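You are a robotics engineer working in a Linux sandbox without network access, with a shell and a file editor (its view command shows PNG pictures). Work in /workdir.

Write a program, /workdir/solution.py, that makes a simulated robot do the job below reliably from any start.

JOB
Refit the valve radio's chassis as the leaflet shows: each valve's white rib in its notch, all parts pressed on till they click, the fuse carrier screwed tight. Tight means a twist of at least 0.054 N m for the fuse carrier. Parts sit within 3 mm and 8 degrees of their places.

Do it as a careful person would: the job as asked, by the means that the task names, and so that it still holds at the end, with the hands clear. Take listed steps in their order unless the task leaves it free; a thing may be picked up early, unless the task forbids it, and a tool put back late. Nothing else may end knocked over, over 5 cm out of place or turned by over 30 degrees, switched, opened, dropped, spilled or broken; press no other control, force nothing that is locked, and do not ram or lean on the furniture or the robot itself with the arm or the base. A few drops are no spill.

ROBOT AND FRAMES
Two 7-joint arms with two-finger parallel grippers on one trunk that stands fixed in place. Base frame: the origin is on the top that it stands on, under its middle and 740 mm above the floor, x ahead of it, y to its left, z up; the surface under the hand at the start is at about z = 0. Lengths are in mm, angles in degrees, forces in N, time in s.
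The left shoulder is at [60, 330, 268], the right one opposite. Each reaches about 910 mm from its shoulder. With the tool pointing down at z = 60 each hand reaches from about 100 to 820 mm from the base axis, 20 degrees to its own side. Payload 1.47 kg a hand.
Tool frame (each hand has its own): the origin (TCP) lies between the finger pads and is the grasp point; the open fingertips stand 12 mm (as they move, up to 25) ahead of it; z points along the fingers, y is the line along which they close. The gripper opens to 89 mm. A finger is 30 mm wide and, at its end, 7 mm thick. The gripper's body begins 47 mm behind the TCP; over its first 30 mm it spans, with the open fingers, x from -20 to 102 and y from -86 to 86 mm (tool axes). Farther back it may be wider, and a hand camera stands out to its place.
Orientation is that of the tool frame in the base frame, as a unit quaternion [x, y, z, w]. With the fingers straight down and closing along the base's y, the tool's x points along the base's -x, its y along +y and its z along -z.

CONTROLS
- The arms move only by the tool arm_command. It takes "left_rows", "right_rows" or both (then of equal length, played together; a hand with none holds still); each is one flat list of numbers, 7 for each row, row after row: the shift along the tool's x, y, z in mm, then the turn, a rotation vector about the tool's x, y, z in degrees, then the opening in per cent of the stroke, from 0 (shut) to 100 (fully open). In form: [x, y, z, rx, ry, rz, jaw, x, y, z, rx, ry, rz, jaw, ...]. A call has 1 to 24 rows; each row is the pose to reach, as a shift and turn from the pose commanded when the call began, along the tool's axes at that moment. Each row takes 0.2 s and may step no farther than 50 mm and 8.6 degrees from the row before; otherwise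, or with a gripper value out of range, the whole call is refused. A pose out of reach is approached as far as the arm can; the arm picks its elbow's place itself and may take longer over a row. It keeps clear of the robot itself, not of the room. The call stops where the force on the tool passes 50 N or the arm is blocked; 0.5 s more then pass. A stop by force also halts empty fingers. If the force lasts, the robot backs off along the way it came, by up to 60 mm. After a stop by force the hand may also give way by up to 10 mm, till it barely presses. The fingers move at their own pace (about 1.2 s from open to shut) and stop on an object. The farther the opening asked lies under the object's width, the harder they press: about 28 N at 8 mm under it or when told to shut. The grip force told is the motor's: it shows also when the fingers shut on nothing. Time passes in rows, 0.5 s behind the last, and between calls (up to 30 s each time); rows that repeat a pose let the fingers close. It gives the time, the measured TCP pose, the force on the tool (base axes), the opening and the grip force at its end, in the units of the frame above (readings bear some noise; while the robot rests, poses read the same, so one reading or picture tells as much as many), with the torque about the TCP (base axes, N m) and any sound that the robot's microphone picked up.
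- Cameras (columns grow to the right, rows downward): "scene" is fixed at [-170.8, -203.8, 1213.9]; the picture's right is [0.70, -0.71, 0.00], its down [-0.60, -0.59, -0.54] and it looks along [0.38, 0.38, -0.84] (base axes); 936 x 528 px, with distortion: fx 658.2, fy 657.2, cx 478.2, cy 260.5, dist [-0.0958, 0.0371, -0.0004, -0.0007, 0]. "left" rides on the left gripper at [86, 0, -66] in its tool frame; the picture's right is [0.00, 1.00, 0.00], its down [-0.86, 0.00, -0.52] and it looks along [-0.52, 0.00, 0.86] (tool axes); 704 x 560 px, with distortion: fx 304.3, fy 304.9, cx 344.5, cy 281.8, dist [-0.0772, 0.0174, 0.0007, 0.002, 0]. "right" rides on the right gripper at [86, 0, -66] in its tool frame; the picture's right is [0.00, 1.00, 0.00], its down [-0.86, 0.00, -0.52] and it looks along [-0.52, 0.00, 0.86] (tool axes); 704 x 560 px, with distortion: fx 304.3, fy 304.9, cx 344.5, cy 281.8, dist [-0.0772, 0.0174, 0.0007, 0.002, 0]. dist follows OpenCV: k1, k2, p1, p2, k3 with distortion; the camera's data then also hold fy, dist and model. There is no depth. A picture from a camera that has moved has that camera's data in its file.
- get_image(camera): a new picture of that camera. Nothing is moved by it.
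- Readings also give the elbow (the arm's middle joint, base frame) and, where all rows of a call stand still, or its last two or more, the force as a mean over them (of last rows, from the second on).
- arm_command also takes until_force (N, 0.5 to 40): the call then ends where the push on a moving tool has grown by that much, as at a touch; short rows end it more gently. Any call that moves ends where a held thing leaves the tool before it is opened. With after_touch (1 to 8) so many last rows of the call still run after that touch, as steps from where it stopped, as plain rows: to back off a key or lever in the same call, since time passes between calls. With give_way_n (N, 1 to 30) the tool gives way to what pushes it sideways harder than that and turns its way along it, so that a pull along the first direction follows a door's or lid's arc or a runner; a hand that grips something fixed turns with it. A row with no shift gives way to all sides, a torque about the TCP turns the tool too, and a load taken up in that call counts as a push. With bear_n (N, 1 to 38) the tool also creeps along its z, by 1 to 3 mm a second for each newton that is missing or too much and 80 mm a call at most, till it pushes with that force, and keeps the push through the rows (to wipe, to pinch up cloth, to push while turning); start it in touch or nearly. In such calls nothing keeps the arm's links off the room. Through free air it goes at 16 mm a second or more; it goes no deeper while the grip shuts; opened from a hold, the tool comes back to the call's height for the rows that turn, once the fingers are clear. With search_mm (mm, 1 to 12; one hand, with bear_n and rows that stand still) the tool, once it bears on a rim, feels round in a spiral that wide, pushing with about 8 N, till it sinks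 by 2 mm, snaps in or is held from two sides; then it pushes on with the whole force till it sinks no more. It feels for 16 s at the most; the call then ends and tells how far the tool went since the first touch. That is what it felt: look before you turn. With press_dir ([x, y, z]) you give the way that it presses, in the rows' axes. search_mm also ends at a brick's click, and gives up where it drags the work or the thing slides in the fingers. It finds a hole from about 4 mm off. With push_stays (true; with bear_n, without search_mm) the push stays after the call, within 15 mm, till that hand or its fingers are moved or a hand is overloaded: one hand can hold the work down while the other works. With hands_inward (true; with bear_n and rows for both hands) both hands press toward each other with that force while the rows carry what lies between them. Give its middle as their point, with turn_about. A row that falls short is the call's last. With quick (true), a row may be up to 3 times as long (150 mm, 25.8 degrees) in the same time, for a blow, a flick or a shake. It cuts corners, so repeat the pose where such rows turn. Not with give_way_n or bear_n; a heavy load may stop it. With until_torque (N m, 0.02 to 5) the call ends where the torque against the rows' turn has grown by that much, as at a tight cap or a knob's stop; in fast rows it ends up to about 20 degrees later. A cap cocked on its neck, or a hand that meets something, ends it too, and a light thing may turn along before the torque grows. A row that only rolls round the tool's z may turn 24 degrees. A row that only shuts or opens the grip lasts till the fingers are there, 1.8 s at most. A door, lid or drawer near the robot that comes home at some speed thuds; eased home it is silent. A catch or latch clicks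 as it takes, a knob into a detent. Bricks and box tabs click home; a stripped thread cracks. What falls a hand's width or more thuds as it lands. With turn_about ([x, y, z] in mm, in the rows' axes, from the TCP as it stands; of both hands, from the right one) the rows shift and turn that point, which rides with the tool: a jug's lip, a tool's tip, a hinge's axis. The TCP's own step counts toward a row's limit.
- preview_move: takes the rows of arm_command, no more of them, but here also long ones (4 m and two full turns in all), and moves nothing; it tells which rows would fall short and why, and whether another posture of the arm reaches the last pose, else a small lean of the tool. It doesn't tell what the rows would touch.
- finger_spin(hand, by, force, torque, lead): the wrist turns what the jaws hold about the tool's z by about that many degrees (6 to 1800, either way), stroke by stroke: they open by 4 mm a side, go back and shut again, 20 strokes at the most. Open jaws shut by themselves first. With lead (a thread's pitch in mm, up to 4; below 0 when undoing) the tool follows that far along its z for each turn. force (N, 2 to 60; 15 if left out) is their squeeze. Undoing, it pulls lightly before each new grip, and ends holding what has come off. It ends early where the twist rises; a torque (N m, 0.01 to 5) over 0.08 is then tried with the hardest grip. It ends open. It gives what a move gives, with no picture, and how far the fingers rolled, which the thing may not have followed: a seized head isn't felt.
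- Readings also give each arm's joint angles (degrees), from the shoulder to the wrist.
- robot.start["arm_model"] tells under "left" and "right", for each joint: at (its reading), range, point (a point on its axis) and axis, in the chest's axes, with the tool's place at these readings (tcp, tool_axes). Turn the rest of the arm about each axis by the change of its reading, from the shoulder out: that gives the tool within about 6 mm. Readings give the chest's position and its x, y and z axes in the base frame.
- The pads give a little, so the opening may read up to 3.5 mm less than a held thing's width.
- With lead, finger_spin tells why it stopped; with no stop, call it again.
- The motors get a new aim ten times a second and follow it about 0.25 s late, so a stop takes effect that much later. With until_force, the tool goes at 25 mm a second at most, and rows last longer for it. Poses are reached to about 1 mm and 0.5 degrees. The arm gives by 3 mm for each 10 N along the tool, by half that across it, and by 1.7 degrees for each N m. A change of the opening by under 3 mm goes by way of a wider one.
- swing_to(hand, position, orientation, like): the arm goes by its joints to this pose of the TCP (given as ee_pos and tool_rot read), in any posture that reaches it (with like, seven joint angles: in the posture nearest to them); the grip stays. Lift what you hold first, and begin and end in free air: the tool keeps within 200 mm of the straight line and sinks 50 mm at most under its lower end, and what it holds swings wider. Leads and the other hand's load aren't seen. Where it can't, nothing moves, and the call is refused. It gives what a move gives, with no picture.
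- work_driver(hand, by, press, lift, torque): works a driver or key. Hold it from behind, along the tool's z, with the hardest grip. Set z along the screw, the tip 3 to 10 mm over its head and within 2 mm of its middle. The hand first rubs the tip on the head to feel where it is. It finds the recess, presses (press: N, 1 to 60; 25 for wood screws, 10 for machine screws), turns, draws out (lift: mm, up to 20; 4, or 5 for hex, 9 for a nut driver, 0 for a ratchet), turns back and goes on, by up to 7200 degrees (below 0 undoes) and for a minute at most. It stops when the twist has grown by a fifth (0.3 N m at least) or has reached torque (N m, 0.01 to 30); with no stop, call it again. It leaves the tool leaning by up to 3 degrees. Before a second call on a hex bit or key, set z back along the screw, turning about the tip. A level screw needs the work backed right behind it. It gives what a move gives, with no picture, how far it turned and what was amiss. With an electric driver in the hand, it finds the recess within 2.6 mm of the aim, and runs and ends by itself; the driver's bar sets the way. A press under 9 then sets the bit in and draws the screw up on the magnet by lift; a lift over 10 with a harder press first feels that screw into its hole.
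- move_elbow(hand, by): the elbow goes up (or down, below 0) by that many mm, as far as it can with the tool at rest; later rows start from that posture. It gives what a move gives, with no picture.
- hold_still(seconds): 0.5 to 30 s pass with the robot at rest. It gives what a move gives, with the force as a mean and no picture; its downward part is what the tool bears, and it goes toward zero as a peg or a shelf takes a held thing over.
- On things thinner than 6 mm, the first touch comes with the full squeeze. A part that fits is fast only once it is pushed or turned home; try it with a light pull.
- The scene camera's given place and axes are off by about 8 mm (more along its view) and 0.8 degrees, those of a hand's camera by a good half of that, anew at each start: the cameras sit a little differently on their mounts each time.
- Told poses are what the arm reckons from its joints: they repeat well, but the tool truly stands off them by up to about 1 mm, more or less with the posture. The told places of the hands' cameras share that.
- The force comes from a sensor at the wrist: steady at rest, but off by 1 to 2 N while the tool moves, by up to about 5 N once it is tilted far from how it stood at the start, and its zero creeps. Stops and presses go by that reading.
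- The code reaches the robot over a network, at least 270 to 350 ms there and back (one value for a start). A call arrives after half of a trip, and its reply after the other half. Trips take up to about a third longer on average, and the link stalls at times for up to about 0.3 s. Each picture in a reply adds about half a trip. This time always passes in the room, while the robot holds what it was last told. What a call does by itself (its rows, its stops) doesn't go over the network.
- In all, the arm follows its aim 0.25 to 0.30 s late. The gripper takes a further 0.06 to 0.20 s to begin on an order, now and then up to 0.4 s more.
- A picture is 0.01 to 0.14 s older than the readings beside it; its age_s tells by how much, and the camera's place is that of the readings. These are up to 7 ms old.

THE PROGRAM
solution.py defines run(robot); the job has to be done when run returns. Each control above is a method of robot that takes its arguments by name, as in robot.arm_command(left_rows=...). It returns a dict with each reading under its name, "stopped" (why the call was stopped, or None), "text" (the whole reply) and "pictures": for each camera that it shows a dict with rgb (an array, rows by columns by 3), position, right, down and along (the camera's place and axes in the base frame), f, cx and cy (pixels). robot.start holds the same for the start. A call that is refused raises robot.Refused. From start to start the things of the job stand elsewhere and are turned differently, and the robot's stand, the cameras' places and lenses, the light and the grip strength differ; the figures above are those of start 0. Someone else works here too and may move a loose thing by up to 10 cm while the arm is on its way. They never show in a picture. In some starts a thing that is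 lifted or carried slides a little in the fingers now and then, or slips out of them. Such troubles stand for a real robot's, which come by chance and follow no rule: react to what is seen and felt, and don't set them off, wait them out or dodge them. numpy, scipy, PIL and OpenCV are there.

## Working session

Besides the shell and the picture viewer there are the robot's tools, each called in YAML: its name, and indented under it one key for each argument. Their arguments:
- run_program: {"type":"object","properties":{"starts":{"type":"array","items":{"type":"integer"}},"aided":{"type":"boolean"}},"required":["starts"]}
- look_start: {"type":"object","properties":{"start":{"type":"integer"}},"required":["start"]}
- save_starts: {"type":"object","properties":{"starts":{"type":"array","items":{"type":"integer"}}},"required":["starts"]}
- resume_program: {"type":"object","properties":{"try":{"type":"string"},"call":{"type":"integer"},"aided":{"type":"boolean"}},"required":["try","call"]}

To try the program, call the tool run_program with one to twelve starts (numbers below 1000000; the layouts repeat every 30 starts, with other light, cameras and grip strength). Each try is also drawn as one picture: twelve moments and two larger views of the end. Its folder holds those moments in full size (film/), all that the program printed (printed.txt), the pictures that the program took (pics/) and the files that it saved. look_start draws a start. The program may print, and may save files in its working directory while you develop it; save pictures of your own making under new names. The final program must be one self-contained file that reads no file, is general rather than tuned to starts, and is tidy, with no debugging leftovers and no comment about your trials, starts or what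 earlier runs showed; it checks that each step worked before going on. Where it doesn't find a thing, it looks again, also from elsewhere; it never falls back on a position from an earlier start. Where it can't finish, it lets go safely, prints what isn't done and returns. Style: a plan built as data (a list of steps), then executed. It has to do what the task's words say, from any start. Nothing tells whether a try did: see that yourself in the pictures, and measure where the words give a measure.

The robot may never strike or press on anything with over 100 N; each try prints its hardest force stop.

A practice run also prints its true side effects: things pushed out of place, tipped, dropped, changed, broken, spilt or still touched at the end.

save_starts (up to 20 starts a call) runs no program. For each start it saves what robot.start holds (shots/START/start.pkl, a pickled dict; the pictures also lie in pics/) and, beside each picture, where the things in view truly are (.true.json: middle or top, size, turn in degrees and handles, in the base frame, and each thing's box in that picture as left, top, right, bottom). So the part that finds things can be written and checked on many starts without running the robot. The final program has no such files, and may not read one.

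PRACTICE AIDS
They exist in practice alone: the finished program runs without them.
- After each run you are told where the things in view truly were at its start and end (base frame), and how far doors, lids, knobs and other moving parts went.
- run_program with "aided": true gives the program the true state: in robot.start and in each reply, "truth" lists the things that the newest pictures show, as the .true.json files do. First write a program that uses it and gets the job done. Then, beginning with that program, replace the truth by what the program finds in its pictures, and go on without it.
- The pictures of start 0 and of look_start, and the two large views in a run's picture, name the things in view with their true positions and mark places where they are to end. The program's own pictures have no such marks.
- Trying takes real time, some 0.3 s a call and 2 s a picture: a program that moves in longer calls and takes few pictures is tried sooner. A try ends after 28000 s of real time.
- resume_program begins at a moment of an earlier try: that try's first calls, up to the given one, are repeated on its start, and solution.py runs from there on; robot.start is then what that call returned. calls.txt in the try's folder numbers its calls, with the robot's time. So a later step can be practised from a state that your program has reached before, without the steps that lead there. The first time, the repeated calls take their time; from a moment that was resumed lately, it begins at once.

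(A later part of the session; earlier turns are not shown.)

```bash
cd /workdir; cat src/i_plan.py src/j_scout.py
```

```text
# ---------------------------------------------------------------- choosing grips and postures

FINGER_ROOM = 5.0
PITCHES = (0, 15, 30, 45)
RAISING = (38, 45, 30, 53, 60)      # the leans from its axis at which a lying part can be stood up
Stop = namedtuple("Stop", "cost joints lift")


class Grip(namedtuple("Grip", "position axes width")):
    """The tool in a part's frame, and the part's width between the pads; one grip or an array of them."""

    def tool(self, thing):
        return thing.foot + self.position @ thing.axes.T, thing.axes @ self.axes

    def part(self, kind, position, axes):
        own = axes @ self.axes.T
        return Thing(kind, position - own @ self.position, own)

    def single(self, index):
        return Grip(self.position[index], self.axes[index], self.width)

    def turned(self, yaws):
        """The same grip at other places round the part's axis."""
        return Grip(turn(2, yaws) @ self.position, turn(2, yaws) @ self.axes, self.width)


def like_turns(kind):
    """The turns about its axis that leave a part the same."""
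    return np.arange(0, 360, 360 / (kind.symmetry or 24))


def pad_contact(kind, grip):
    """For each grip, how many millimetres of the part's widest stretch lie between the pads."""
    x, _, z = np.moveaxis((np.outer(kind.waist(), UP) - grip.position[:, None]) @ grip.axes, -1, 0)
    return ((abs(x) < 14.5) & (z > -12) & (z < fingertip(grip.width) - 1)).sum(-1)


def can_stand(grip):
    """Whether the gripper stays off the table when the part is stood on it."""
    heights = carry_balls(hand_balls(grip.width), grip.position, grip.axes) @ (0, 0, 1, -1)
    return (heights[..., :len(BODY_BALLS)].min(-1) > 7) & (heights.min(-1) > 2.5) & (grip.axes[..., 2, 2] < -0.4)


def standing_grips(thing, pitch, tight):
    """Arrays of grips that lean by this much from a part's axis; for a tight spot also high and off-centre ones."""
    kind = thing.kind
    sides = [(np.arange(0, 360, 15), kind.radius)]
    if kind.breadth:
        sides = [((90, 270), kind.radius), ((0, 180), kind.breadth)]
    floors = {kind.floor, max(kind.floor, kind.waist()[-1] - 12)} if tight else {kind.floor}
    for (yaws, half), lean in itertools.product(sides, {pitch, -pitch}):
        yaw, floor, shift = np.array(list(itertools.product(yaws, floors, (0, -8, 8) if tight else (0,))), float).T
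        axes = tool_axes(yaw, lean)
        height = floor + 10.3 * math.cos(math.radians(pitch)) + 15 * math.sin(math.radians(pitch))
        grip = Grip(np.outer(height, UP) + shift[:, None] * turn(2, yaw)[..., 0] - 14 * axes[..., 2], axes, 2 * half)
        sound = (pad_contact(kind, grip) > 6) & can_stand(grip)
        if sound.any():
            yield grip.single(sound)


def lying_grips(thing, pitch, tight):
    """The grips across a lying part that lean by this much from its axis; the plumb ones can only move it."""
    kind, width = thing.kind, 2 * (thing.kind.breadth or thing.kind.radius)
    heights = np.arange(kind.waist()[0], kind.waist()[-1] + 5, 4)
    height, side, rise = np.array(list(itertools.product(heights, (1, -1), (0, 4, 8) if tight else (0,)))).T
    axes = tool_axes(bearing(thing.axes[:, 2]) + 90 - 90 * side, side * (90 - pitch))
    positions = thing.foot + np.outer(height, thing.axes[:, 2]) - (fingertip(width) - 11) * axes[..., 2]
    tips = carry_balls(hand_balls(width)[len(BODY_BALLS):], positions, axes) @ (0, 0, 1, -1)
    positions[:, 2] += rise + np.maximum(thing.middle[2] - kind.radius + 3 - tips.min(-1), 0)
    grip = Grip((positions - thing.foot) @ thing.axes, thing.axes.T @ axes, width)
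    contact = pad_contact(kind, grip) * (can_stand(grip) | (pitch > 70))
    sound = contact > (5 if tight else max(5, 0.7 * contact.max()))
    if sound.any():
        yield grip.single(sound)


def squeezed(width):
    """Balls that cover the gripper while it closes on this width and opens again."""
    return np.r_[hand_balls(width + 2 * FINGER_ROOM), hand_balls(width)[len(BODY_BALLS):]]


class Planner:
    """Finds how a hand can get to a part and to the part's place, while the other hand is parked."""

    def __init__(self, arms, bench):
        self.arms, self.bench = arms, bench

    def parkings(self, hand):
        """Clear postures with the hand high up, those farthest from the other arm first."""
        joints = np.array([(q1, q2, 0, q4, 0, 180 - q2 - q4, self.arms.joints(hand)[6].clip(-100, 100))
                           for q1 in range(-75, 31, 15) for q2, q4 in ((-20, 110), (-30, 125))], float)
        spare = self.arms.gaps(hand, joints, self.bench.airspace(), hand_balls(FULL_OPENING), self.arms.balls(OTHER[hand])[:8])
        return joints[spare[:, 0] > min(30, spare[:, 0].max() - 1)]

    def parked(self, hand):
        return self.arms.balls(hand, self.parkings(hand)[0])

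    def clearance(self, grip, thing, ways):
        """The gripper's least room on its way out from a part in these directions; none if the part would catch."""
        obstacles, steps = self.bench.obstacles(but=thing), np.array([0, 12, 25, 45, 70, 100])
        obstacles = [each for each in obstacles if prism_gaps(np.r_[thing.middle, 0], [each]) < 300]
        shifts = np.pad(steps[:, None] * ways[..., None, :], ((0, 0), (0, 0), (0, 1)))[:, :, None]
        balls = carry_balls(squeezed(grip.width), *grip.tool(thing))
        room = tool_gap(balls, obstacles)
        free = room > 0
        room[free] = tool_gap(balls[free, None] + shifts[free], obstacles).min(-1)
        part = prism_gaps(thing.balls() + shifts, obstacles).min(-1)
        return np.where(part.min(-1) >= np.minimum(part[:, 0] - 0.5, 1), room, -1)

    def stops(self, hand, grip, thing, tight=False):
        """For each grip on a part there: the cost, the posture in the free air above it, and the way up to that."""
        (positions, axes), gripper, others = grip.tool(thing), squeezed(grip.width), self.parked(OTHER[hand])
        costs, joints, lifts = np.full(len(axes), np.inf), np.zeros((len(axes), 7)), np.zeros((len(axes), 3))
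        ways = [UP + slant * np.cross(axes[:, :, 1], UP) for slant in ((0, 0.6, -0.6) if tight else (0,))]
        rooms = np.array([self.clearance(grip, thing, way).clip(None, 8) for way in ways])
        room, ways = rooms.max(0), np.array(ways)[rooms.argmax(0), np.arange(len(axes))]
        free = np.argsort(-room, kind="stable")[:min((room > 1.5).sum(), 48)]
        if len(free):
            balls = carry_balls(gripper, positions[free], axes[free])
            balls = np.concatenate([balls, np.tile(thing.balls(), (len(free), 1, 1))], 1)
            rises = np.arange(12, 200, 12.0)[:, None, None] * ways[free]
            high = tool_gap(balls + np.pad(rises, ((0, 0), (0, 0), (0, 1)))[:, :, None], self.bench.skyline()) > 24
            lifts[free] = rises[np.where(high.any(0), high.argmax(0), -1), np.arange(len(free))]
            joints[free], costs[free] = self.arms.settle(
                hand, positions[free] + lifts[free], axes[free], self.bench.airspace(), gripper, others,
                room=2, ranks=range(0, 60, 4) if tight else (0, 3, 7, 12, 20))
            free = free[np.isfinite(costs[free])]
        if len(free):
            way = glide(hand, joints[free], -lifts[free], 3)
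            spare = self.arms.gaps(hand, np.nan_to_num(way), self.bench.obstacles(but=thing), gripper, others).min(1)
            good = np.isfinite(way).all((1, 2)) & (spare >= (1, 20, 35)).all(-1)
            strain = abs(way[:, -1] - joints[free]).max(-1) / 4 + np.maximum(posture_cost(way[:, -1]) - 30, 0)
            costs[free] += np.where(good, strain + 4 * (8 - room[free]), np.inf)
        return Stop(costs, joints, lifts)

    def fetching(self, thing, target, pitches, busy, tight=False):
        """The hand, grip and stop to pick a part with, so that it can go on to a target (None: anywhere)."""
        best = (np.inf, None)
        for pitch, hand in itertools.product(pitches, sorted(HANDS, key=lambda hand: hand != busy)):
            extra = 1.5 * abs(pitch - pitches[0]) + 20 * (hand != busy)
            reach = max(length(each.middle - SHOULDER[hand]) for each in (thing, target or thing))
            grips = standing_grips if thing.standing else lying_grips
            for grip in grips(thing, pitch, tight) if extra + 20 < best[0] and reach < 900 else ():
                stops = self.stops(hand, grip, thing, tight)
                costs = stops.cost + extra + self.dislike(hand, grip, thing)
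                if target and costs.min() < best[0]:
                    costs = costs + self.onward(hand, grip, target, np.isfinite(costs))
                index = costs.argmin()
                if costs[index] < best[0]:
                    best = costs[index], (hand, grip.single(index), Stop(*(each[index] for each in stops)))
        return best[1]

    def shifting(self, thing, busy):
        """Any way to pick a part up, in order to put it elsewhere."""
        choices = ((PITCHES, False), ((0, 8, 15, 23, 30, 38, 45, 60), True))
        if not thing.standing:
            choices = ((RAISING, False), ((90, 75, 105), False), (RAISING, True), ((90, 75, 105, 120), True))
        return next(filter(None, (self.fetching(thing, None, pitches, busy, tight) for pitches, tight in choices)), None)

    def hindrances(self, thing, busy):
        """The loose parts without which a part could be picked up."""
        loose = self.bench.loose
        near = sorted((other for other in loose if other is not thing and other.kind is not BLOCK
                       and length(other.middle - thing.middle) < 200), key=lambda other: length(other.middle - thing.middle))
        for group in [[other] for other in near[:4]] + [near[:count] for count in range(2, len(near) + 1)]:
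            self.bench.loose = [other for other in loose if other not in group]
            freed = self.shifting(thing, busy)
            self.bench.loose = loose
            if freed:
                return group[::-1]
        return []

    @staticmethod
    def dislike(hand, grip, thing):
        """The cost of grips like those that have failed, and of those that turn a rib from the camera."""
        costs = np.zeros(len(grip.axes))
        for failed_hand, failed_axes in thing.failed:
            alike = np.einsum("nij,ij->n", grip.tool(thing)[1], failed_axes) > 2.75
            costs += alike * (80 if failed_hand == hand else 40)
        return costs + 20 * thing.kind.keyed * (1 - grip.axes[:, 0, 0])

    def onward(self, hand, grip, target, wanted):
        """For each wanted grip the cost of putting the part on the target, in the best of its like turns."""
        costs, wanted = np.full(len(wanted), np.inf), np.flatnonzero(wanted)
        if target.kind.keyed:
            costs[wanted] = self.stops(hand, grip.single(wanted), target).cost
        else:
            costs[wanted] = self.stops(hand, grip.single(wanted[0]).turned(like_turns(target.kind)), target).cost.min()
        return costs

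    def putting(self, hand, grip, target, yaws):
        """The target in the best of these turns, and the stop above it; None where there is no way."""
        stops = self.stops(hand, grip.turned(yaws), target)
        index = stops.cost.argmin()
        if not np.isfinite(stops.cost[index]):
            return None
        return Thing(target.kind, target.foot, target.axes @ turn(2, yaws[index])), Stop(*(each[index] for each in stops))

    def resting(self, hand, grip, kind, spot):
        """How to stand a held part on a spot or, where its grip forbids that, to lay it so that it can be stood up."""
        if can_stand(grip):
            return self.putting(hand, grip, Thing(kind, spot, np.eye(3)), np.arange(0, 360, 15))
        for heading in bearing(SHOULDER[hand] - spot) + np.array([90, -90, 45, -45, 0, 135, -135, 180]):
            target = lying(kind, spot + kind.radius * UP, heading)
            if self.fetching(target, None, RAISING[:3], hand) and (way := self.putting(hand, grip, target, [0])):
                return way
        return None

    def spots(self, hand, near):
        """Free spots on the table that a hand can reach, the roomiest and handiest first."""
        bench = self.bench
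        cells = bench.cells * (1, 1, 0)
        room = np.minimum(prism_gaps(np.c_[cells + UP, 0 * bench.covered], bench.obstacles()),
                          prism_gaps(np.c_[cells + 100 * UP, 0 * bench.covered], bench.room()) - 60)
        reach = np.array([length((cells - SHOULDER[each])[:, :2]) for each in (hand, near)])
        usable = (bench.on_table(cells, 90) & (cells[:, 1] > bench.leaflet[1] - 390) & (bench.covered > 0.5)
                  & (room > 42) & ((reach > 170) & (reach < 760)).all(0))
        worth = np.minimum(room, 110) - 0.4 * np.maximum(abs(reach - 430) - 140, 0).sum(0) - 0.05 * bench.off_chassis(cells)
        chosen = []
        for cell in cells[usable][np.argsort(-worth[usable])]:
            if all(length(cell - other) > 50 for other in chosen):
                chosen.append(cell)
        return chosen


# ---------------------------------------------------------------- looking round

class Scout:
    """Takes the hands' cameras to where they show what is still unknown."""

    def __init__(self, arms, bench, planner):
        self.arms, self.bench, self.planner = arms, bench, planner
        self.random = np.random.default_rng(0)
        self.busy = None
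        self.first_views = {camera: bench.view(camera, arms.reply["pictures"]) for camera in ("scene", *HANDS)}
        self.sights = {hand: arms.pose(hand)[1].T @ self.first_views[hand].axes for hand in HANDS}

    def park(self, hand):
        airspace = self.bench.airspace()
        if not any(self.arms.swing(hand, joints, airspace) for joints in self.planner.parkings(hand)[:4]):
            raise Trouble(f"the {hand} arm cannot get out of the way")

    def go(self, hand, joints, scatter=24):
        """Swing an arm into a posture, with the other one parked; tells whether there was a way."""
        if self.busy != hand:
            self.park(OTHER[hand])
            self.busy = hand
        return self.arms.swing(hand, joints, self.bench.airspace(), scatter)

    def visit(self, targets, worth, distances, hands=HANDS):
        """Bring a camera to the most rewarding of some poses that face the targets; returns its hand."""
        options, count = [], 70
        for hand in hands:
            sight = self.sights[hand]
            axes = tool_axes(self.random.uniform(0, 360, count), self.random.choice((-30, -15, 0, 0, 15, 30), count))
            rays = axes @ sight @ unit(np.array([0, -0.25, 1]))
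            eyes = self.random.choice(targets, count) - rays * self.random.uniform(*distances, (count, 1))
            positions = eyes - axes @ CAMERA
            joints, costs = self.arms.settle(hand, positions, axes, self.bench.airspace() + self.bench.walls(25),
                                             hand_balls(self.arms.opening(hand)), self.planner.parked(OTHER[hand]))
            ahead = positions[:, 0] > np.where(positions[:, 1] * SHOULDER[hand][1] < 0, 120, 60)
            for i in np.flatnonzero((costs < 130) & ahead & (off_shoulder(hand, positions) > 150)):
                gain = worth(hand, eyes[i], axes[i] @ sight, self.arms.balls(hand, joints[i]))
                options.append((gain / (80 + costs[i] + 30 * (hand != self.busy)), hand, joints[i]))
        for gain, hand, joints in sorted(options, key=lambda option: -option[0])[:5]:
            if gain > 0 and self.go(hand, joints, scatter=0):
                return hand
        return None

    def find_chassis(self, views):
        """Look over the table from high up till the chassis and the leaflet are found."""
        bench, unseen = self.bench, np.ones(len(self.bench.cells), bool)

        def worth(_, eye, axes, own):
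            return (bench.clarity(eye, axes, bench.cells[unseen], own) > 0.35).sum()

        for attempt in range(10):
            hand = self.visit(bench.cells[unseen], worth, (470, 600))
            if hand:
                views.append(bench.view(hand))
                unseen &= bench.clarity(*views[-1].told, bench.cells, self.arms.balls(hand)) < 0.35
            if attempt >= 2 and bench.locate(views):
                return
            unseen |= unseen.mean() < 0.2
        raise Trouble("the chassis or its leaflet is nowhere to be seen")

    def calibrate(self, hand):
        """Pictures of the chassis with the hand turned all ways, which tell how its camera sits."""
        points, yaws, views = self.bench.chassis.place(self.bench.chassis.points[::6]), [], []

        def worth(_, eye, axes, own):
            novelty = min([80, *abs(wrap(np.array(yaws) - bearing(axes[:, 0])))]) + 5
            return novelty * self.bench.clarity(eye, axes, points, own).clip(0, 1).sum()

        for _ in range(4):
            if self.visit(points, worth, (250, 400), [hand]) or self.visit(points, worth, (400, 560), [hand]):
                views.append(self.bench.look(hand).view)
                yaws.append(bearing(views[-1].axes[:, 0]))
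        return views

    def sweep(self, clarity, done=lambda: False, views=None):
        """Look at the table till all of it has been seen this clearly, or till the search is done."""
        bench = self.bench
        for _ in range(16):
            beyond = (0, 0 if bench.edge_found else 120, 0)
            wanted = (bench.on_table(bench.cells - beyond, 15) & (bench.covered < clarity)
                      & (prism_gaps(np.c_[bench.cells, 0 * bench.covered], bench.room()[:-2] + bench.screens()) > 10))
            cells = bench.cells[wanted]

            def worth(_, eye, axes, own):
                return (bench.clarity(eye, axes, cells, own) > clarity).sum() - 2

            hand = not done() and len(cells) and self.visit(cells, worth, (170 / clarity, 230 / clarity))
            if not hand:
                return
            view = bench.look(hand).view
            if views is not None:
                views.append(view)
                bench.measure_edges(views)

    def survey(self):
        views = list(self.first_views.values())
        self.find_chassis(views)
        self.bench.measure_edges(views)
        for hand in sorted(HANDS, key=lambda hand: length(self.bench.chassis.place((0, 0, 0)) - SHOULDER[hand])):
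            views += self.calibrate(hand)
        self.bench.measure_edges(views)
        self.sweep(0.58, views=views)

    def find(self, kind, count):
        """So many loose parts of a kind; where fewer are known, the table is searched anew, and closer."""
        def enough():
            return len(self.bench.stock(kind)) >= count

        for clarity in (0.58, 0.8, 1.0):
            if not enough():
                self.bench.covered[:] = 0
                self.sweep(clarity, done=enough)
        return self.bench.stock(kind)[:count]

    def find_rib(self, valve):
        """Look at a standing valve from round about till its rib shows; tells whether it did."""
        outward = circle(1, 0, 36)
        for _ in range(7):
            if valve not in self.bench.loose or rib_bearing(valve.stripes) is not None:
                break
            points, others = valve.foot + 15 * outward + 4 * UP, self.bench.obstacles(but=valve)
            unseen = 0.02 + (valve.stripes[1, ::5] < 0.1) * (1 + 9 * (valve.stripes[0] > 0.5 * valve.stripes[1] + 1e-3)[::5])

            def worth(_, eye, axes, own):
                facing = (unit(eye - points) * outward).sum(-1) * 304 / length(eye - points)
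                shown = (self.bench.clarity(eye, axes, points, own) > 0) & ~hidden(eye, points, others)
                return (unseen * shown * (facing > 0.5) * facing).sum()

            hand = self.visit([valve.foot + 25 * UP], worth, (200, 280))
            if hand:
                self.bench.look(hand)
        return rib_bearing(valve.stripes) is not None
```

```bash
cd /workdir; cat src/k_job.py src/x_plan.py; head -c 600 src/y_net.py; cat dev/build.sh; cat dev/harness.py
```

```text
# ---------------------------------------------------------------- handling the parts

class Fitter:
    """Carries out the steps: picks a part up, brings it to its place, makes it fast and checks it."""

    SQUEEZE = 12        # how far under a part's width the fingers are told to close
    SLIDE = 26          # how far a part may have slid down between them

    def __init__(self, robot):
        self.robot, self.arms = robot, Arms(robot)
        self.bench = Bench(self.arms)
        self.planner = Planner(self.arms, self.bench)
        self.scout = Scout(self.arms, self.bench, self.planner)
        self.hand = self.part = self.grip = self.way_up = None
        self.fast = False

    def held(self):
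        return self.grip.part(self.part.kind, *self.arms.pose(self.hand))

    def hold(self, part, grip):
        """Note what the hand holds; the swings allow for its sliding."""
        self.clicked()
        self.part, self.grip, self.fast = part, grip, False
        self.arms.load[self.hand] = np.zeros((0, 4))
        if part:
            load = grip.part(part.kind, np.zeros(3), np.eye(3))
            self.arms.load[self.hand] = np.r_[load.balls(), load.balls()[:1] - np.r_[15 * load.axes[:, 2], 0]]

    def clicked(self):
        """Whether the held part has clicked home; a pop that is not its own is that of a part beside it."""
        while self.arms.sounds:
            sound, balls = self.arms.sounds.pop(0)
            if sound == "snap":
                self.fast = self.part is not None
            elif sound == "pop" and self.fast:
                self.fast = False
            elif sound == "pop":
                self.bench.loosen(balls)
        return self.fast

    def check_grip(self):
        if self.arms.opening(self.hand) < self.arms.jaw[self.hand] + 2.5:
            name = self.part.kind.name
            self.hold(None, None)
            raise Trouble(f"the {name} has slipped out of the fingers")

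    def hover(self, position, stop):
        """Swing to the stop above a tool position."""
        if not self.scout.go(self.hand, stop.joints):
            raise Trouble(f"the {self.hand} arm finds no clear way")
        self.way_up = position[2] + stop.lift[2], stop.lift

    def rise(self):
        """Back into free air, the way the hand came down."""
        if self.way_up is not None:
            (level, lift), position = self.way_up, self.arms.aim[self.hand][0]
            self.way_up = None
            if position[2] < level - 2:
                self.arms.move(self.hand, position + lift * (level - position[2]) / lift[2], step=20)
        self.clicked()

    def let_go(self, place):
        """Open the fingers; the part counts as loose in that place till it is known to be fast."""
        self.bench.loose.append(Thing(place.kind, place.foot, place.axes, 3, 2, misfits=self.part.misfits))
        opening = self.grip.width + 2 * FINGER_ROOM
        self.hold(None, None)
        self.arms.move(self.hand, jaw=opening)

    def close_in(self, thing, grip, stop):
        """Bring the open fingers round a loose part, looking at it from above and again from near."""
        arms, bench, planned = self.arms, self.bench, grip.tool(thing)
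        thing.failed.append((self.hand, planned[1]))
        self.hover(planned[0], stop)
        arms.move(self.hand, jaw=grip.width + 2 * FINGER_ROOM, dwell=2)
        tips = carry_balls(hand_balls(grip.width), *planned)[len(BODY_BALLS):] @ (0, 0, 1, -1)
        near = min(thing.prism().top - tips.min() + 8, stop.lift[2])
        for height, pace in ((near, {"step": 15, "dwell": 1}), (0, {"step": 4, "until_force": 4})):
            plain, shown = bench.look(self.hand).support(thing)
            if thing.seen != bench.looks and (height or thing not in bench.loose or plain * (1 - shown) > 0.2):
                thing.trust -= 1
                raise Trouble(f"the {thing.kind.name} is not seen where it was")
            position, axes = grip.tool(thing)
            if (length(position - planned[0]) > 12 or length(spin_of(axes.T @ planned[1])) > 20
                    or tool_gap(carry_balls(squeezed(grip.width), position, axes), bench.obstacles(but=thing)) < -1):
                thing.failed.pop()
                raise Trouble(f"things round the {thing.kind.name} are not as they were")
            if arms.move(self.hand, position + height * stop.lift / stop.lift[2], axes, **pace):
                raise Trouble(f"the hand does not get down to the {thing.kind.name}")

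    def pick(self, thing, hand, grip, stop):
        """Grip a loose part and lift it."""
        arms, self.hand = self.arms, hand
        self.close_in(thing, grip, stop)
        position = (arms.pose(hand)[0] - thing.foot) @ thing.axes
        position -= grip.axes[:, 1] * (position @ grip.axes[:, 1])
        arms.move(hand, jaw=grip.width - self.SQUEEZE)
        if not -4 < (closed := arms.opening(hand)) - grip.width < 2.5:
            arms.move(hand, jaw=grip.width + 2 * FINGER_ROOM)
            raise Trouble(f"the fingers closed to {closed} mm, not on the {thing.kind.name}")
        self.bench.loose.remove(thing)
        self.hold(thing, grip._replace(position=position))
        self.fast = True    # a part taken from its socket may pop as it comes up
        self.rise()
        self.fast = False
        self.check_grip()

    def bring(self, target, stop):
        """Carry the held part over a target and look at that."""
        self.hover(self.grip.tool(target)[0], stop)
        self.check_grip()
        return self.bench.look(self.hand, self.held())

    def lower(self, target, entry):
        """Let the held part down on a target till it touches."""
        position, axes = self.grip.tool(target)
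        stopped = (self.arms.move(self.hand, position + (entry + 4) * UP, axes, step=5, until_force=4)
                   or self.arms.move(self.hand, position - 18 * UP, axes, step=2.5, until_force=4))
        self.check_grip()
        if stopped == FELL_SHORT or self.short_of(target) > entry + self.SLIDE:
            raise Trouble(f"the {target.kind.name} does not get down to its place")

    def short_of(self, target):
        return self.held().foot[2] - target.foot[2]

    def set_down(self, near):
        """Put the held part on a free spot that the given hand reaches well, or else back where it was."""
        part = self.part
        spots = [spot for spot in self.planner.spots(self.hand, near) if length(spot - part.foot) > 40]
        for spot in spots[:12] + [part.foot * (1, 1, 0)] + self.planner.spots(self.hand, self.hand)[:12]:
            way = self.planner.resting(self.hand, self.grip, part.kind, spot)
            if way is None or not self.scout.go(self.hand, way[1].joints):
                continue
            target = way[0]
            self.bring(*way)
            if self.planner.clearance(self.grip.turned([0]), target, UP[None]) > 0:
                self.lower(target, 4)
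                self.let_go(target)
                self.rise()
                self.bench.look(self.hand)
                return
        raise Trouble(f"there is no free spot for the {part.kind.name}")

    def fit(self, step, turned, stop):
        """Bring the held part over its place and make it fast there."""
        bench, yaw = self.bench, bearing(turned.axes[:, 0]) - self.bench.chassis.yaw
        sighting = self.bring(turned, stop)
        if sighting.chassis_due > 100 and not sighting.chassis_found:
            self.rise()
            self.scout.find_chassis([])
            raise Trouble("the chassis was not seen where it had been")
        target = Thing(step.kind, sighting.as_told(bench.chassis.place(step.seat)), turn(2, bench.chassis.yaw + yaw))
        self.lower(target, step.kind.entry)
        if not step.finish(self, target):
            self.part.misfits.append(step)
            self.rise()
            return
        bench.loose = [thing for thing in bench.loose if not thing.overlaps(target)]
        bench.fitted.append(step)
        self.rise()
        bench.look(self.hand)

    def feel(self, force):
        """Bear down, feeling round for the socket."""
        down = -self.arms.aim[self.hand][1][2]
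        self.arms.move(self.hand, dwell=3, bear_n=force, press_dir=down.tolist(), search_mm=3)
        self.check_grip()

    def press(self, target):
        """Work a part into its socket till it clicks, and let go."""
        touch = self.short_of(target)
        for force in (8, 10, 12):
            if not self.clicked():
                self.feel(force)
        if self.clicked():
            self.let_go(target)
        elif target.kind.keyed or self.short_of(target) > max(touch - 3, 3) or not self.press_top(target):
            raise Trouble(f"the {target.kind.name} does not click home")
        return True

    def press_top(self, target):
        """Let go of a part that sticks in its socket and push on its top with shut fingers; tells whether it clicked."""
        arms, hand, way_up = self.arms, self.hand, self.way_up
        tips = carry_balls(hand_balls(0), np.zeros(3), arms.aim[hand][1])
        tip = tips[tips[:, 2] < tips[:, 2].min() + 1].mean(0)
        top = target.foot + (target.kind.height + tip[3]) * UP - tip[:3]
        self.let_go(target)
        self.rise()
        self.way_up = way_up
        arms.move(hand, jaw=0)
        arms.move(hand, top + (target.kind.entry + 3) * UP, step=5, until_force=4)
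        for force in (12, 22):
            arms.move(hand, top - 10 * UP, step=1.5, until_force=force)
            if any(sound == "snap" for sound, _ in arms.sounds):
                return True
        return False

    def cover(self, target):
        """Slip a can over a valve and let go if it clicks; each can clicks in just one of the places."""
        fitted = len(self.bench.fitted)
        for force in (6, 8, 8):
            if not self.clicked() and self.short_of(target) > 2.5:
                self.feel(force)
        if not self.clicked() and self.short_of(target) <= 2.5:
            self.arms.move(self.hand, self.arms.aim[self.hand][0] - 6 * UP, step=1.5, until_force=7)
        clicked = self.clicked()
        if len(self.bench.fitted) < fitted:
            raise Trouble("the valve under the can has come loose")
        if clicked:
            self.let_go(target)
        elif self.short_of(target) > 2.5:
            raise Trouble(f"the {target.kind.name} does not go down over its valve")
        return clicked

    def screw(self, target):
        """Drop the carrier into its holder and turn it till it is tight."""
        arms, hand = self.arms, self.hand
        for force in (6, 6):
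            if self.short_of(target) > 4.5:
                self.feel(force)
        if self.short_of(target) > 4.5:
            raise Trouble(f"the {target.kind.name} does not enter its holder")
        tight = False
        for _ in range(4):
            arms.note(hand, self.robot.finger_spin(hand=hand, by=360, force=22, torque=0.09, lead=1.0))
            arms.aim[hand] = arms.pose(hand)
            tight = "rose to the torque" in arms.reply["text"]
            if tight or arms.reply["stopped"]:
                break
        self.let_go(target)
        if not tight:
            raise Trouble(f"the {target.kind.name} does not get tight")
        return True

    def fetch(self, places):
        """Get a part for one of these like places into a hand that can fit it, or do one thing toward that."""
        planner, kind = self.planner, places[0].kind
        stock = self.scout.find(kind, len(places))
        if not stock:
            raise Trouble(f"no {kind.name} is to be seen")
        for thing in stock:
            if all(step in thing.misfits for step in places):
                thing.misfits.clear()
        pitches = (0,) if places[0].finish is Fitter.screw else PITCHES
        for thing in stock:
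            if thing.standing and (not kind.keyed or self.scout.find_rib(thing)):
                target = self.bench.seated(next(step for step in places if step not in thing.misfits))
                if way := planner.fetching(thing, target, pitches, self.scout.busy):
                    return self.pick(thing, *way)
        if stock[0] not in self.bench.loose:
            return None
        for group in (lambda: stock, lambda: planner.hindrances(stock[0], self.scout.busy)):
            for thing in group():
                if way := planner.shifting(thing, self.scout.busy):
                    self.pick(thing, *way)
                    return self.set_down(self.nearer(places[0]))
        raise Trouble(f"no hand can get at the {kind.name}")

    def nearer(self, step):
        return min(HANDS, key=lambda hand: length(self.bench.chassis.place(step.seat) - SHOULDER[hand]))

    def advance(self, places):
        """One go at filling one of these like places."""
        if self.part:
            self.set_down(self.nearer(places[0]))
        self.fetch(places)
        for step in places:
            if self.part and step not in self.part.misfits:
                way = self.planner.putting(self.hand, self.grip, self.bench.seated(step), like_turns(step.kind))
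                if way:
                    self.fit(step, *way)

    def wind_up(self):
        """Put down what is still held and take both hands away."""
        self.rise()
        if self.part:
            self.set_down(self.hand)
        for hand in HANDS:
            self.scout.park(hand)


# ---------------------------------------------------------------- the plan

# A step: the kind of part, the place of its foot in the chassis' frame, and how it is made fast.
Step = namedtuple("Step", "kind seat finish")
PLAN = [
    Step(KNOB, (5, -80, 47.6), Fitter.press),
    Step(KNOB, (69, -80, 47.6), Fitter.press),
    Step(KNOB, (133, -80, 47.6), Fitter.press),
    Step(COILS[0], (-58, -62, 45), Fitter.press),
    Step(COILS[1], (-103, -62, 45), Fitter.press),
    Step(COILS[2], (-148, -62, 45), Fitter.press),
    Step(FUSE, (146, 76, 85), Fitter.screw),
    Step(LINK, (109, 76, 82), Fitter.press),
    Step(CAPACITOR, (-12, 75, 45), Fitter.press),
    Step(CAPACITOR, (45, 75, 45), Fitter.press),
    Step(FILTER, (-75, 12, 45), Fitter.press),
    Step(FILTER, (45, 12, 45), Fitter.press),
    Step(BLUE, (105, 12, 45), Fitter.press),
    Step(GOLD, (-15, 12, 45), Fitter.press),
    Step(RED, (-135, 12, 45), Fitter.press),
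    Step(SILVER, (-72, 75, 45), Fitter.press),
    Step(BLACK, (-135, 75, 45), Fitter.press),
    Step(CAN, (-135, 12, 45), Fitter.cover),
    Step(CAN, (-15, 12, 45), Fitter.cover),
    Step(CAN, (105, 12, 45), Fitter.cover),
]
PATIENCE = 14       # goes in a row that fit no further part, before the job is given up


def open_steps(fitter):
    return [step for step in PLAN if step not in fitter.bench.fitted]


def attempt(fitter, action, *arguments):
    """Run an action; after a trouble, tell of it and bring the hand back up."""
    try:
        action(*arguments)
        return True
    except (Trouble, fitter.robot.Refused) as trouble:
        print("trouble:", trouble)
        fitter.rise()
        return False


def execute(fitter):
    """Work through the plan in its order; places for like parts are filled in any order."""
    goes, fewest = 0, len(PLAN)
    while goes < PATIENCE and (steps := open_steps(fitter)):
        attempt(fitter, fitter.advance, [step for step in steps if step.kind is steps[0].kind])
        left = len(open_steps(fitter))
        goes, fewest = 0 if left < fewest else goes + 1, min(left, fewest)


def run(robot):
    fitter = Fitter(robot)
    if any(attempt(fitter, fitter.scout.survey) for _ in range(3)):
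        execute(fitter)
    any(attempt(fitter, fitter.wind_up) for _ in range(3))
    for step in open_steps(fitter):
        print(f"not done: the {step.kind.name} at {step.seat[:2]} on the chassis")
    print(f"{len(fitter.bench.fitted)} of {len(PLAN)} parts are fitted")


# ---------------------------------------------------------------- the network's layers: taps, inputs, outputs; its weights

NETWORK_SHAPE = {
    "stem": (1, 48, 16), "e1": (9, 16, 16), "d2": (1, 64, 24), "e2": (9, 24, 24),
    "d3": (1, 96, 32), "e3": (9, 32, 32), "d4": (1, 128, 44), "e4": (9, 44, 44),
    "f4": (9, 44, 44), "u3": (1, 44, 32), "g3": (9, 32, 32), "u2": (1, 32, 24),
    "g2": (9, 24, 24), "u1": (1, 24, 16), "g1": (9, 16, 16), "out": (1, 16, 18)}
NETWORK = """
cmV|Ad+_(`dKdJ)ufu(RKHuN-JZr7JlMo<>ov_z>*4iQDoSlO@7MxZr9kuO9s18%1Q<*ycQ7q_84<ZySZFLYzQ7ml%K@1^~kP`_3Y@r^&KSV3R0+y1*km#!/bin/bash
# build.sh [dev extra.py]
cd /workdir; cat src/[a-y]_*.py > solution.py
if [ "$1" = dev ]; then cat dev/harness.py $2 >> solution.py; fi
python3 -m py_compile solution.py && wc -c solution.py


# ================================================================ DEV HARNESS
import os, pickle, time
np.set_printoptions(precision=1, suppress=True, linewidth=200, floatmode='fixed')
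LOG = open('log.txt', 'w'); REC = open('rec.pkl', 'wb')
def log(*a): print(*a, file=LOG, flush=True)
_print = print
def print(*a, **k):
    if k: return _print(*a, **k)
    _print(*a, file=LOG, flush=True)
    if not str(a[0]).startswith('trouble') or len(SAID) < 12: SAID.append(1); _print(*a)
SAID = []
class Spy:
    def __init__(s, r): s.r = r; s.start = r.start; s.Refused = r.Refused; s.n = 0; s.truth = r.start.get('truth'); s.t = 0
    def __getattr__(s, name):
        def f(**kw):
            try: o = getattr(s.r, name)(**kw)
            except s.r.Refused as e: log('   REFUSED', name, str(e)[:150]); s.n += REFUSALS_COUNT; raise
            s.n += 1
            if name == 'get_image': s.truth = o.get('truth'); s.pic = {k: v for k, v in o['pictures'][kw['camera']].items() if k != 'rgb'}; return o
            h = kw.get('hand') or ('left' if 'left_rows' in kw else 'right'); s.t = o['time']
            ex = [l[:400 if name == 'finger_spin' else 110].replace('tool went since the first touch', 'went') for l in o['text'].split('\n') if l and not re.match(r'(time|left_|right_|chest|head pan|(left|right) joints allow|stopped in|truth)', l)]
            if name == 'swing_to' and abs(np.array(o[h + '_joint angles']) - kw['like']).max() > 20: ex.append('DEVIATES %s' % (np.array(o[h + '_joint angles']) - kw['like']))
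            log('  ', s.n, name[:5], h[0], o['time'], {k: v for k, v in kw.items() if not k.endswith('rows') and k not in ('position', 'orientation', 'like', 'hand', 'press_dir')} or '', np.array(o[h + '_ee_pos']), 'F', np.array(o[h + '_wrist_force']), 'M', *o[h + '_moment'], 'o', o[h + '_opening'], o[h + '_finger_force'], re.sub(r'.*hand\): ', '', o['stopped'] or '').replace('the force on the tool changed by as much as was asked', 'TOUCH')[:150 if name == 'finger_spin' else 40], *ex)
            return o
        return f
REFUSALS_COUNT = 1; MOVES = []
def truths(spy):
    T = spy.truth; T = (T['things'] if isinstance(T, dict) else T) or []
    return T
def true_near(spy, kind, middle):
    c = [t for t in truths(spy) if kind.name.endswith(t['name'].replace(' wave', ''))]
    return min(c, key=lambda t: length(np.array(t['centre']) - middle)) if c else None
def describe(spy, thing, frame=np.eye(3)):
    t = true_near(spy, thing.kind, thing.middle)
    if t is None: return 'no truth'
    y = '' if not thing.kind.symmetry else 'yaw %.1f' % wrap(t['yaw'] - 90 * (thing.kind.symmetry == 1) - bearing(thing.axes[:, 0]), 360 / thing.kind.symmetry)
    return '%s %s tilt %s' % ((np.array(t['centre']) - thing.middle) @ frame, y, t.get('tilt'))
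def instrument(F):
    spy, b = F.robot, F.bench; look = b.look; F.target = None
    def look2(hand, *a, **k):
        t0 = time.process_time(); s = look(hand, *a, **k); A = F.arms; extra = ''; R = A.pose(hand)[1]; R = turn(2, bearing(R[:, 1]) - 90)
        if F.part: extra = 'held true-est(tool) ' + describe(spy, F.held(), R)
        elif F.target is not None: extra = 'target true-est ' + describe(spy, F.target, R) + ' doubt %.1f trust %.1f%s' % (F.target.doubt, F.target.trust, '' if F.target.seen == b.looks else ' UNSEEN')
        log('  ', spy.n, 'look', hand[0], 'chassis %d/%d' % (s.chassis_found, s.chassis_due), s.as_told(b.chassis.place((0, 0, 45))) - b.chassis.place((0, 0, 45)) if s.chassis_found else '', extra, 'cpu %.1f' % (time.process_time() - t0))
        pickle.dump(dict(call=spy.n, hand=hand, pic=spy.pic, truth=truths(spy), joints={h: A.joints(h) for h in HANDS}, opening={h: A.opening(h) for h in HANDS}, tcp=A.pose(hand), eye=s.true_eye, told_eye=(s.view.position, s.view.axes), found=s.chassis_found, state=b.chassis.state.copy(), leaflet=b.leaflet,
                         fitted=[(KINDS.index(st.kind), st.seat) for st in b.fitted], held=F.part and (KINDS.index(F.part.kind), F.held().foot, F.held().axes), loose=[(KINDS.index(t.kind), t.foot, t.axes, t.trust, t.doubt, t.seen == b.looks) for t in b.loose], phase=F.phase), REC); REC.flush()
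        return s
    b.look = look2; F.phase = 'survey'; mv = F.arms.move
    def move(hand, position=None, axes=None, **k):
        r = mv(hand, position, axes, **k)
        if position is not None and not r: MOVES.append((spy.n, hand, F.phase, F.arms.aim[hand], F.arms.pose(hand), F.arms.joints(hand), k))
        return r
    F.arms.move = move
    def wrapm(name, before):
        m = getattr(F, name)
        def g(*a, **k):
            F.phase = name; before(*a, **k)
            try: return m(*a, **k)
            finally: F.target = None; F.phase = 'other'
        setattr(F, name, g)
    def bp(thing, hand, grip, stop): F.target = thing; log('== pick', thing.kind.name, hand, thing.foot, 'pitch %.0f' % np.degrees(np.arccos(min(1, -grip.axes[2, 2]))), 'cost %.0f' % stop.cost, 'standing' if thing.standing else 'LYING')
    def bf(step, *a): F.target = b.seated(step); log('== fit', step.kind.name, F.target.foot, 'tcp z %.1f' % F.grip.tool(F.target)[0][2])
    wrapm('pick', bp); wrapm('fit', bf); wrapm('set_down', lambda *a: log('== set down'))
    sv = F.scout.survey
    def survey():
        sv(); log('SURVEY', spy.t, 'chassis', b.chassis.state[12:], 'leaflet', np.array(b.leaflet), 'edges', b.edges, b.edge_found, 'stock', ''.join(str(len(b.stock(k))) for k in KINDS), 'cpu %.0f' % time.process_time())
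    F.scout.survey = survey
_execute = execute
def execute(fitter):
    for _ in range(3):
        _execute(fitter)
        if not open_steps(fitter): break
        step = open_steps(fitter)[0]; print('GIVEN UP', step.kind.name, step.seat); PLAN.remove(step)
_loosen = Bench.loosen
def _loosen2(self, balls):
    before = list(self.fitted); _loosen(self, balls); print('POP', [s.kind.name for s in before if s not in self.fitted])
Bench.loosen = _loosen2
_init, _run = Fitter.__init__, run
def _init2(self, robot): _init(self, robot); instrument(self)
Fitter.__init__ = _init2
def run(robot):
    spy = Spy(robot)
    try: _run(spy)
    finally: print('time', spy.t, 'cpu %.0f' % time.process_time()); log('END', spy.t); pickle.dump(MOVES, open('moves.pkl', 'wb'))
```

```bash
cd /workdir; cat /tmp/lab6.txt; tail -5 /tmp/mock.txt; ls -la pics/t.png data/*.pkl | tail -60; cat dev/lab2.py; cat dev/lab4.py
```

```text
022_start183 126 109 {'left': array([-0.12,  0.62,  0.  ]), 'right': array([0.12, 0.25, 0.  ])}
022_start195 115 98 {'left': array([-0.5 , -0.12,  0.  ]), 'right': array([0., 0., 0.])}
023_start181 136 119 {'left': array([-0.88, -0.19,  0.  ]), 'right': array([0., 0., 0.])}
023_start185 135 118 {'left': array([-0.19, -0.75,  0.  ]), 'right': array([0., 0., 0.])}
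22 20 cpu 16 sim 633 swings 60 r r r l l l l r15 r r r r30 l l l30 l l r30 r15 r15
23 20 cpu 14 sim 669 swings 59 l l15 l l l l30 l15 <fuse> l l l l l15 l l l15 l l l30 l l l
24 20 cpu 15 sim 675 swings 63 l l r l15 l l l r23 <voltage> r r r15 r r l15 l l l l l l l15
25 20 cpu 10 sim 632 swings 60 l l l30 l l15 l30 l l l l l l l l l l l l l l
26 20 cpu 14 sim 645 swings 63 l15 l l l l15 l30 l l l l l l l15 l l l l l l l
-rw-r--r-- 1 agent agent 37687385 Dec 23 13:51 data/r011_start25.pkl
-rw-r--r-- 1 agent agent 46235434 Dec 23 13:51 data/r011_start8.pkl
-rw-r--r-- 1 agent agent 26141154 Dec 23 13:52 data/r012_start100.pkl
-rw-r--r-- 1 agent agent 41058973 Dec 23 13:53 data/r012_start101.pkl
-rw-r--r-- 1 agent agent 30316487 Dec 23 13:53 data/r012_start102.pkl
-rw-r--r-- 1 agent agent 43439404 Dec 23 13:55 data/r012_start90.pkl
-rw-r--r-- 1 agent agent 26761814 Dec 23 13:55 data/r012_start91.pkl
-rw-r--r-- 1 agent agent 33950405 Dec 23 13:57 data/r012_start92.pkl
-rw-r--r-- 1 agent agent 27775778 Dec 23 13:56 data/r012_start93.pkl
-rw-r--r-- 1 agent agent 12583042 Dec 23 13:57 data/r012_start94.pkl
-rw-r--r-- 1 agent agent 41507998 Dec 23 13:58 data/r012_start95.pkl
-rw-r--r-- 1 agent agent 28239806 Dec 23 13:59 data/r012_start96.pkl
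-rw-r--r-- 1 agent agent  5330090 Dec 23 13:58 data/r012_start97.pkl
-rw-r--r-- 1 agent agent 25317694 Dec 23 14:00 data/r012_start99.pkl
-rw-r--r-- 1 agent agent  4213733 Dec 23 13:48 data/s0.pkl
-rw-r--r-- 1 agent agent  4802728 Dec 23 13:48 data/s1.pkl
-rw-r--r-- 1 agent agent  4705001 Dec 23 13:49 data/s10.pkl
-rw-r--r-- 1 agent agent  4002007 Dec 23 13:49 data/s11.pkl
-rw-r--r-- 1 agent agent  4154466 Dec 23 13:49 data/s12.pkl
-rw-r--r-- 1 agent agent  5030933 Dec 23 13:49 data/s13.pkl
-rw-r--r-- 1 agent agent  3444228 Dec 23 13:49 data/s14.pkl
-rw-r--r-- 1 agent agent  4814702 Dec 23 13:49 data/s15.pkl
-rw-r--r-- 1 agent agent  4530222 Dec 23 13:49 data/s16.pkl
-rw-r--r-- 1 agent agent  4785522 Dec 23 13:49 data/s17.pkl
-rw-r--r-- 1 agent agent  4209378 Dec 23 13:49 data/s18.pkl
-rw-r--r-- 1 agent agent  4594386 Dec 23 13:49 data/s19.pkl
-rw-r--r-- 1 agent agent  4244163 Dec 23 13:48 data/s2.pkl
-rw-r--r-- 1 agent agent  4404471 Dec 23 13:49 data/s20.pkl
-rw-r--r-- 1 agent agent  4585068 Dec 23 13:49 data/s21.pkl
-rw-r--r-- 1 agent agent  4525919 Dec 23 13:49 data/s22.pkl
-rw-r--r-- 1 agent agent  4005022 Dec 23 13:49 data/s23.pkl
-rw-r--r-- 1 agent agent  5198708 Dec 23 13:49 data/s24.pkl
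-rw-r--r-- 1 agent agent  4834940 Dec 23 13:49 data/s25.pkl
-rw-r--r-- 1 agent agent  3869298 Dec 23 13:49 data/s26.pkl
-rw-r--r-- 1 agent agent  4714522 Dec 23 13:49 data/s27.pkl
-rw-r--r-- 1 agent agent  3928626 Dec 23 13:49 data/s28.pkl
-rw-r--r-- 1 agent agent  4500822 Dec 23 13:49 data/s29.pkl
-rw-r--r-- 1 agent agent  4379482 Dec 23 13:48 data/s3.pkl
-rw-r--r-- 1 agent agent  4866383 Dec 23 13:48 data/s4.pkl
-rw-r--r-- 1 agent agent  4483256 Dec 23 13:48 data/s5.pkl
-rw-r--r-- 1 agent agent  4580807 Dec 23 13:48 data/s6.pkl
-rw-r--r-- 1 agent agent  4217413 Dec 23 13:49 data/s7.pkl
-rw-r--r-- 1 agent agent  4843273 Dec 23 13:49 data/s8.pkl
-rw-r--r-- 1 agent agent  4770094 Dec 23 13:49 data/s9.pkl
-rw-r--r-- 1 agent agent 15508265 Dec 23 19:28 data/t022_start183.pkl
-rw-r--r-- 1 agent agent 14372233 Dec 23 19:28 data/t022_start195.pkl
-rw-r--r-- 1 agent agent 18312198 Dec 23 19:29 data/t023_start181.pkl
-rw-r--r-- 1 agent agent 19794477 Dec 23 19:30 data/t023_start185.pkl
-rw-r--r-- 1 agent agent  1431967 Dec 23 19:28 pics/t.png
from rec import *
def tpose(t):
    k=kind_of(t['name']); c=np.array(t['centre'],float)
    A=turn(2,t['yaw']-90*(k.symmetry==1)) if t['tilt']<45 else turn(2,t['yaw']-90)@turn(1,90)
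    return k,c-A[:,2]*k.height/2,A
def scene(r,n):
    """things in a record: [kind, foot, axes, state]"""
    C=Chassis(); C.state=r['state']; T=[]; S=static_things(n%30); odd=False
    for t in r['truth']:
        if 'chassis' in t['name']: continue
        k,f,A=tpose(t); T.append([k,f,A,'loose' if f[2]<3 or t['tilt']>45 else 'other']); odd|=6<t['tilt']<84 or t['tilt']>96
    def add(k,f,A,st):
        if not any(u[0] is k and length(u[1]-f)<15 for u in T): T.append([k,f,A,st])
    late=[KNOB,*COILS,BLOCK]; full=len(r['truth'])>=16
    if r['phase']=='survey':
        for k,f,A in S:
            if k is BLOCK or full and k in late: add(k,f,A,'loose')
    else:
        for i,f,A,trust,doubt,seen in r['loose']:
            k=KINDS[i]; s=[u for u in S if u[0] is k and length(u[1]-f)<(5 if k is not BLOCK else 15)]
            if (k is BLOCK or full and k in late) and (s or trust>3.9 and k is KNOB): add(*(s[0] if s else (k,f,A)),'loose')
        if not any(u[0] is BLOCK for u in T): add(*[u for u in S if u[0] is BLOCK][0],'loose')
    for i,seat in r['fitted']:
        k=KINDS[i]; f=C.place(seat); add(k,f,turn(2,C.yaw-90*(k.symmetry==1)),'')
        for u in T:
            if u[0] is k and length(u[1]-f)<3: u[1]=f; u[3]='fitted'
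    if r['held']:
        i,f,A=r['held']; add(KINDS[i],f,A,'')
        for u in T:
            if u[0] is KINDS[i] and length(u[1]-f)<15: u[3]='held'
    return T,C,odd
def crop(w,p,half=70,z=3):
    c=w.project(p); M=np.array([[z,0,-z*(c[0]-half)+(z-1)/2],[0,z,-z*(c[1]-half)+(z-1)/2]]); return cv2.warpAffine((w.rgb*1.5).clip(0,255).astype('u1'),M,(2*half*z,)*2,flags=cv2.INTER_CUBIC),lambda P:(w.project(P)@M[:,:2].T+M[:,2])
class Geo(Sighting):
    def __init__(s,view,fixed): s.view,s.fixed=view,fixed
def align(w,th,fixed,basis,R=4.,mask=None):
    """shift along two directions that puts the outline on the picture's edges"""
    g=Geo(w,fixed); P,N=g.contour(th); ok=g.in_sight(P) if mask is None else mask(P,N)
    if ok.sum()<15: return None
    P,N=P[ok],N[ok]; px=w.project(P); J=np.stack([((w.project(P+e)-px)*N).sum(-1) for e in basis],-1); win=abs(J).sum(1).max()*R+2; st=np.arange(-win,win,.25)
    pr=tone(sample(w.smooth,px[:,None]+N[:,None]*st[:,None])); G=length(pr[:,6:]-pr[:,:-6]); G=G/(G+.25); st=st[3:-3]
    d=np.stack(np.meshgrid(*[np.arange(-R,R+.01,.125)]*2),-1).reshape(-1,2); i=((d@J.T-st[0])*4).round().astype(int).clip(0,len(st)-1)
    S=G[np.arange(len(P)),i].mean(1); b=S.argmax(); return d[b],S[b],S[b]-np.median(S)
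RUNS=sorted(os.path.basename(x) for x in glob.glob('/workdir/runs/01[12]_start*'))
"""the lying parts of the topple runs: tracks from the truth"""
from lab3 import *
def lyrec(run):
    f=open(f'/workdir/runs/{run}/lying.pkl','rb'); R={}
    try:
        while 1: c,L,_=pickle.load(f); R[c]=L
    except EOFError: return R
def tracks(run):
    """each lying pose: kind, centre, yaw, tilt, first and last call, direction hint"""
    R=records(run); LR=lyrec(run); out=[]
    for r in R:
        for t in r['truth']:
            if 'chassis' in t['name'] or t['tilt']<=6: continue
            k=kind_of(t['name']); c=np.array(t['centre'],float)
            if r['held'] and KINDS[r['held'][0]] is k and length(Thing(k,*r['held'][1:]).middle-c)<40: continue
            own=[u for u in out if u['k'] is k and length(u['c']-c)<2.5]
            if own: own[0]['calls'].append(r['call']); own[0]['yaws'].append(t['yaw']); continue
            hint=[A[:,2] for i,f,A,s in LR.get(r['call'],[]) if KINDS[i] is k and length(f+A[:,2]*k.height/2-c)<8]
            out.append(dict(k=k,c=c,t=t,yaws=[t['yaw']],calls=[r['call']],hint=hint[0] if hint else None))
    return R,out
TRUNS=['022_start183','022_start195']+['023_start%d'%n for n in (181,185,187,189,193,206,209)]
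if __name__=='__main__':
  ims=[]; allt={}
  for run in TRUNS:
    R,T=tracks(run); byc={r['call']:r for r in R}
    for u in T:
        k,t=u['k'],u['t']; u['run']=run; u['id']=len(ims)
        A=max((turn(2,t['yaw']+s)@turn(1,t['tilt']) for s in (90,-90)),key=lambda A:A[:,2]@(u['hint'] if u['hint'] is not None else (1,0,0)))
        if k is LINK and u['hint'] is not None: A=turn(2,bearing(u['hint']))@turn(1,90)
        u['A']=A; best=None
        for c in u['calls']:
            r=byc[c]; loc=(u['c']-r['told_eye'][0])@r['told_eye'][1]; d=length(loc); down=-(u['c']-r['told_eye'][0])[2]/d
            sc=down*min(1.6,304/d)*(abs(loc[:2]/loc[2]).max()<.65)*(d>150)*(1 if loc[1]/loc[2]<.1 else .5)
            if best is None or sc>best[0]: best=sc,r
        w=rview(best[1]); s=304/length(u['c']-w.position); half=int(55*s); im,pr=crop(w,u['c'],half,1); im=cv2.resize(im,(140,140),interpolation=cv2.INTER_CUBIC); z=70/half
        a,b=(pr(np.array([u['c']+A[:,2]*(k.height/2+e) for e in (1,10)]))*z).round().astype(int); cv2.line(im,a,b,(0,255,0),2)
        cv2.putText(im,'%d %s %d n%d'%(u['id'],k.name.split()[-2][:3]+k.name.split()[-1][:3],t['tilt'],len(u['calls'])),(1,11),0,.38,(255,255,0),1); ims.append(im)
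    allt[run]=[{**u,'k':KINDS.index(u['k'])} for u in T]
  pickle.dump(allt,open('tracks.pkl','wb')); print(len(ims)); save(sheet(ims[:80],10),'t'); save(sheet(ims[80:],10),'t2')
```

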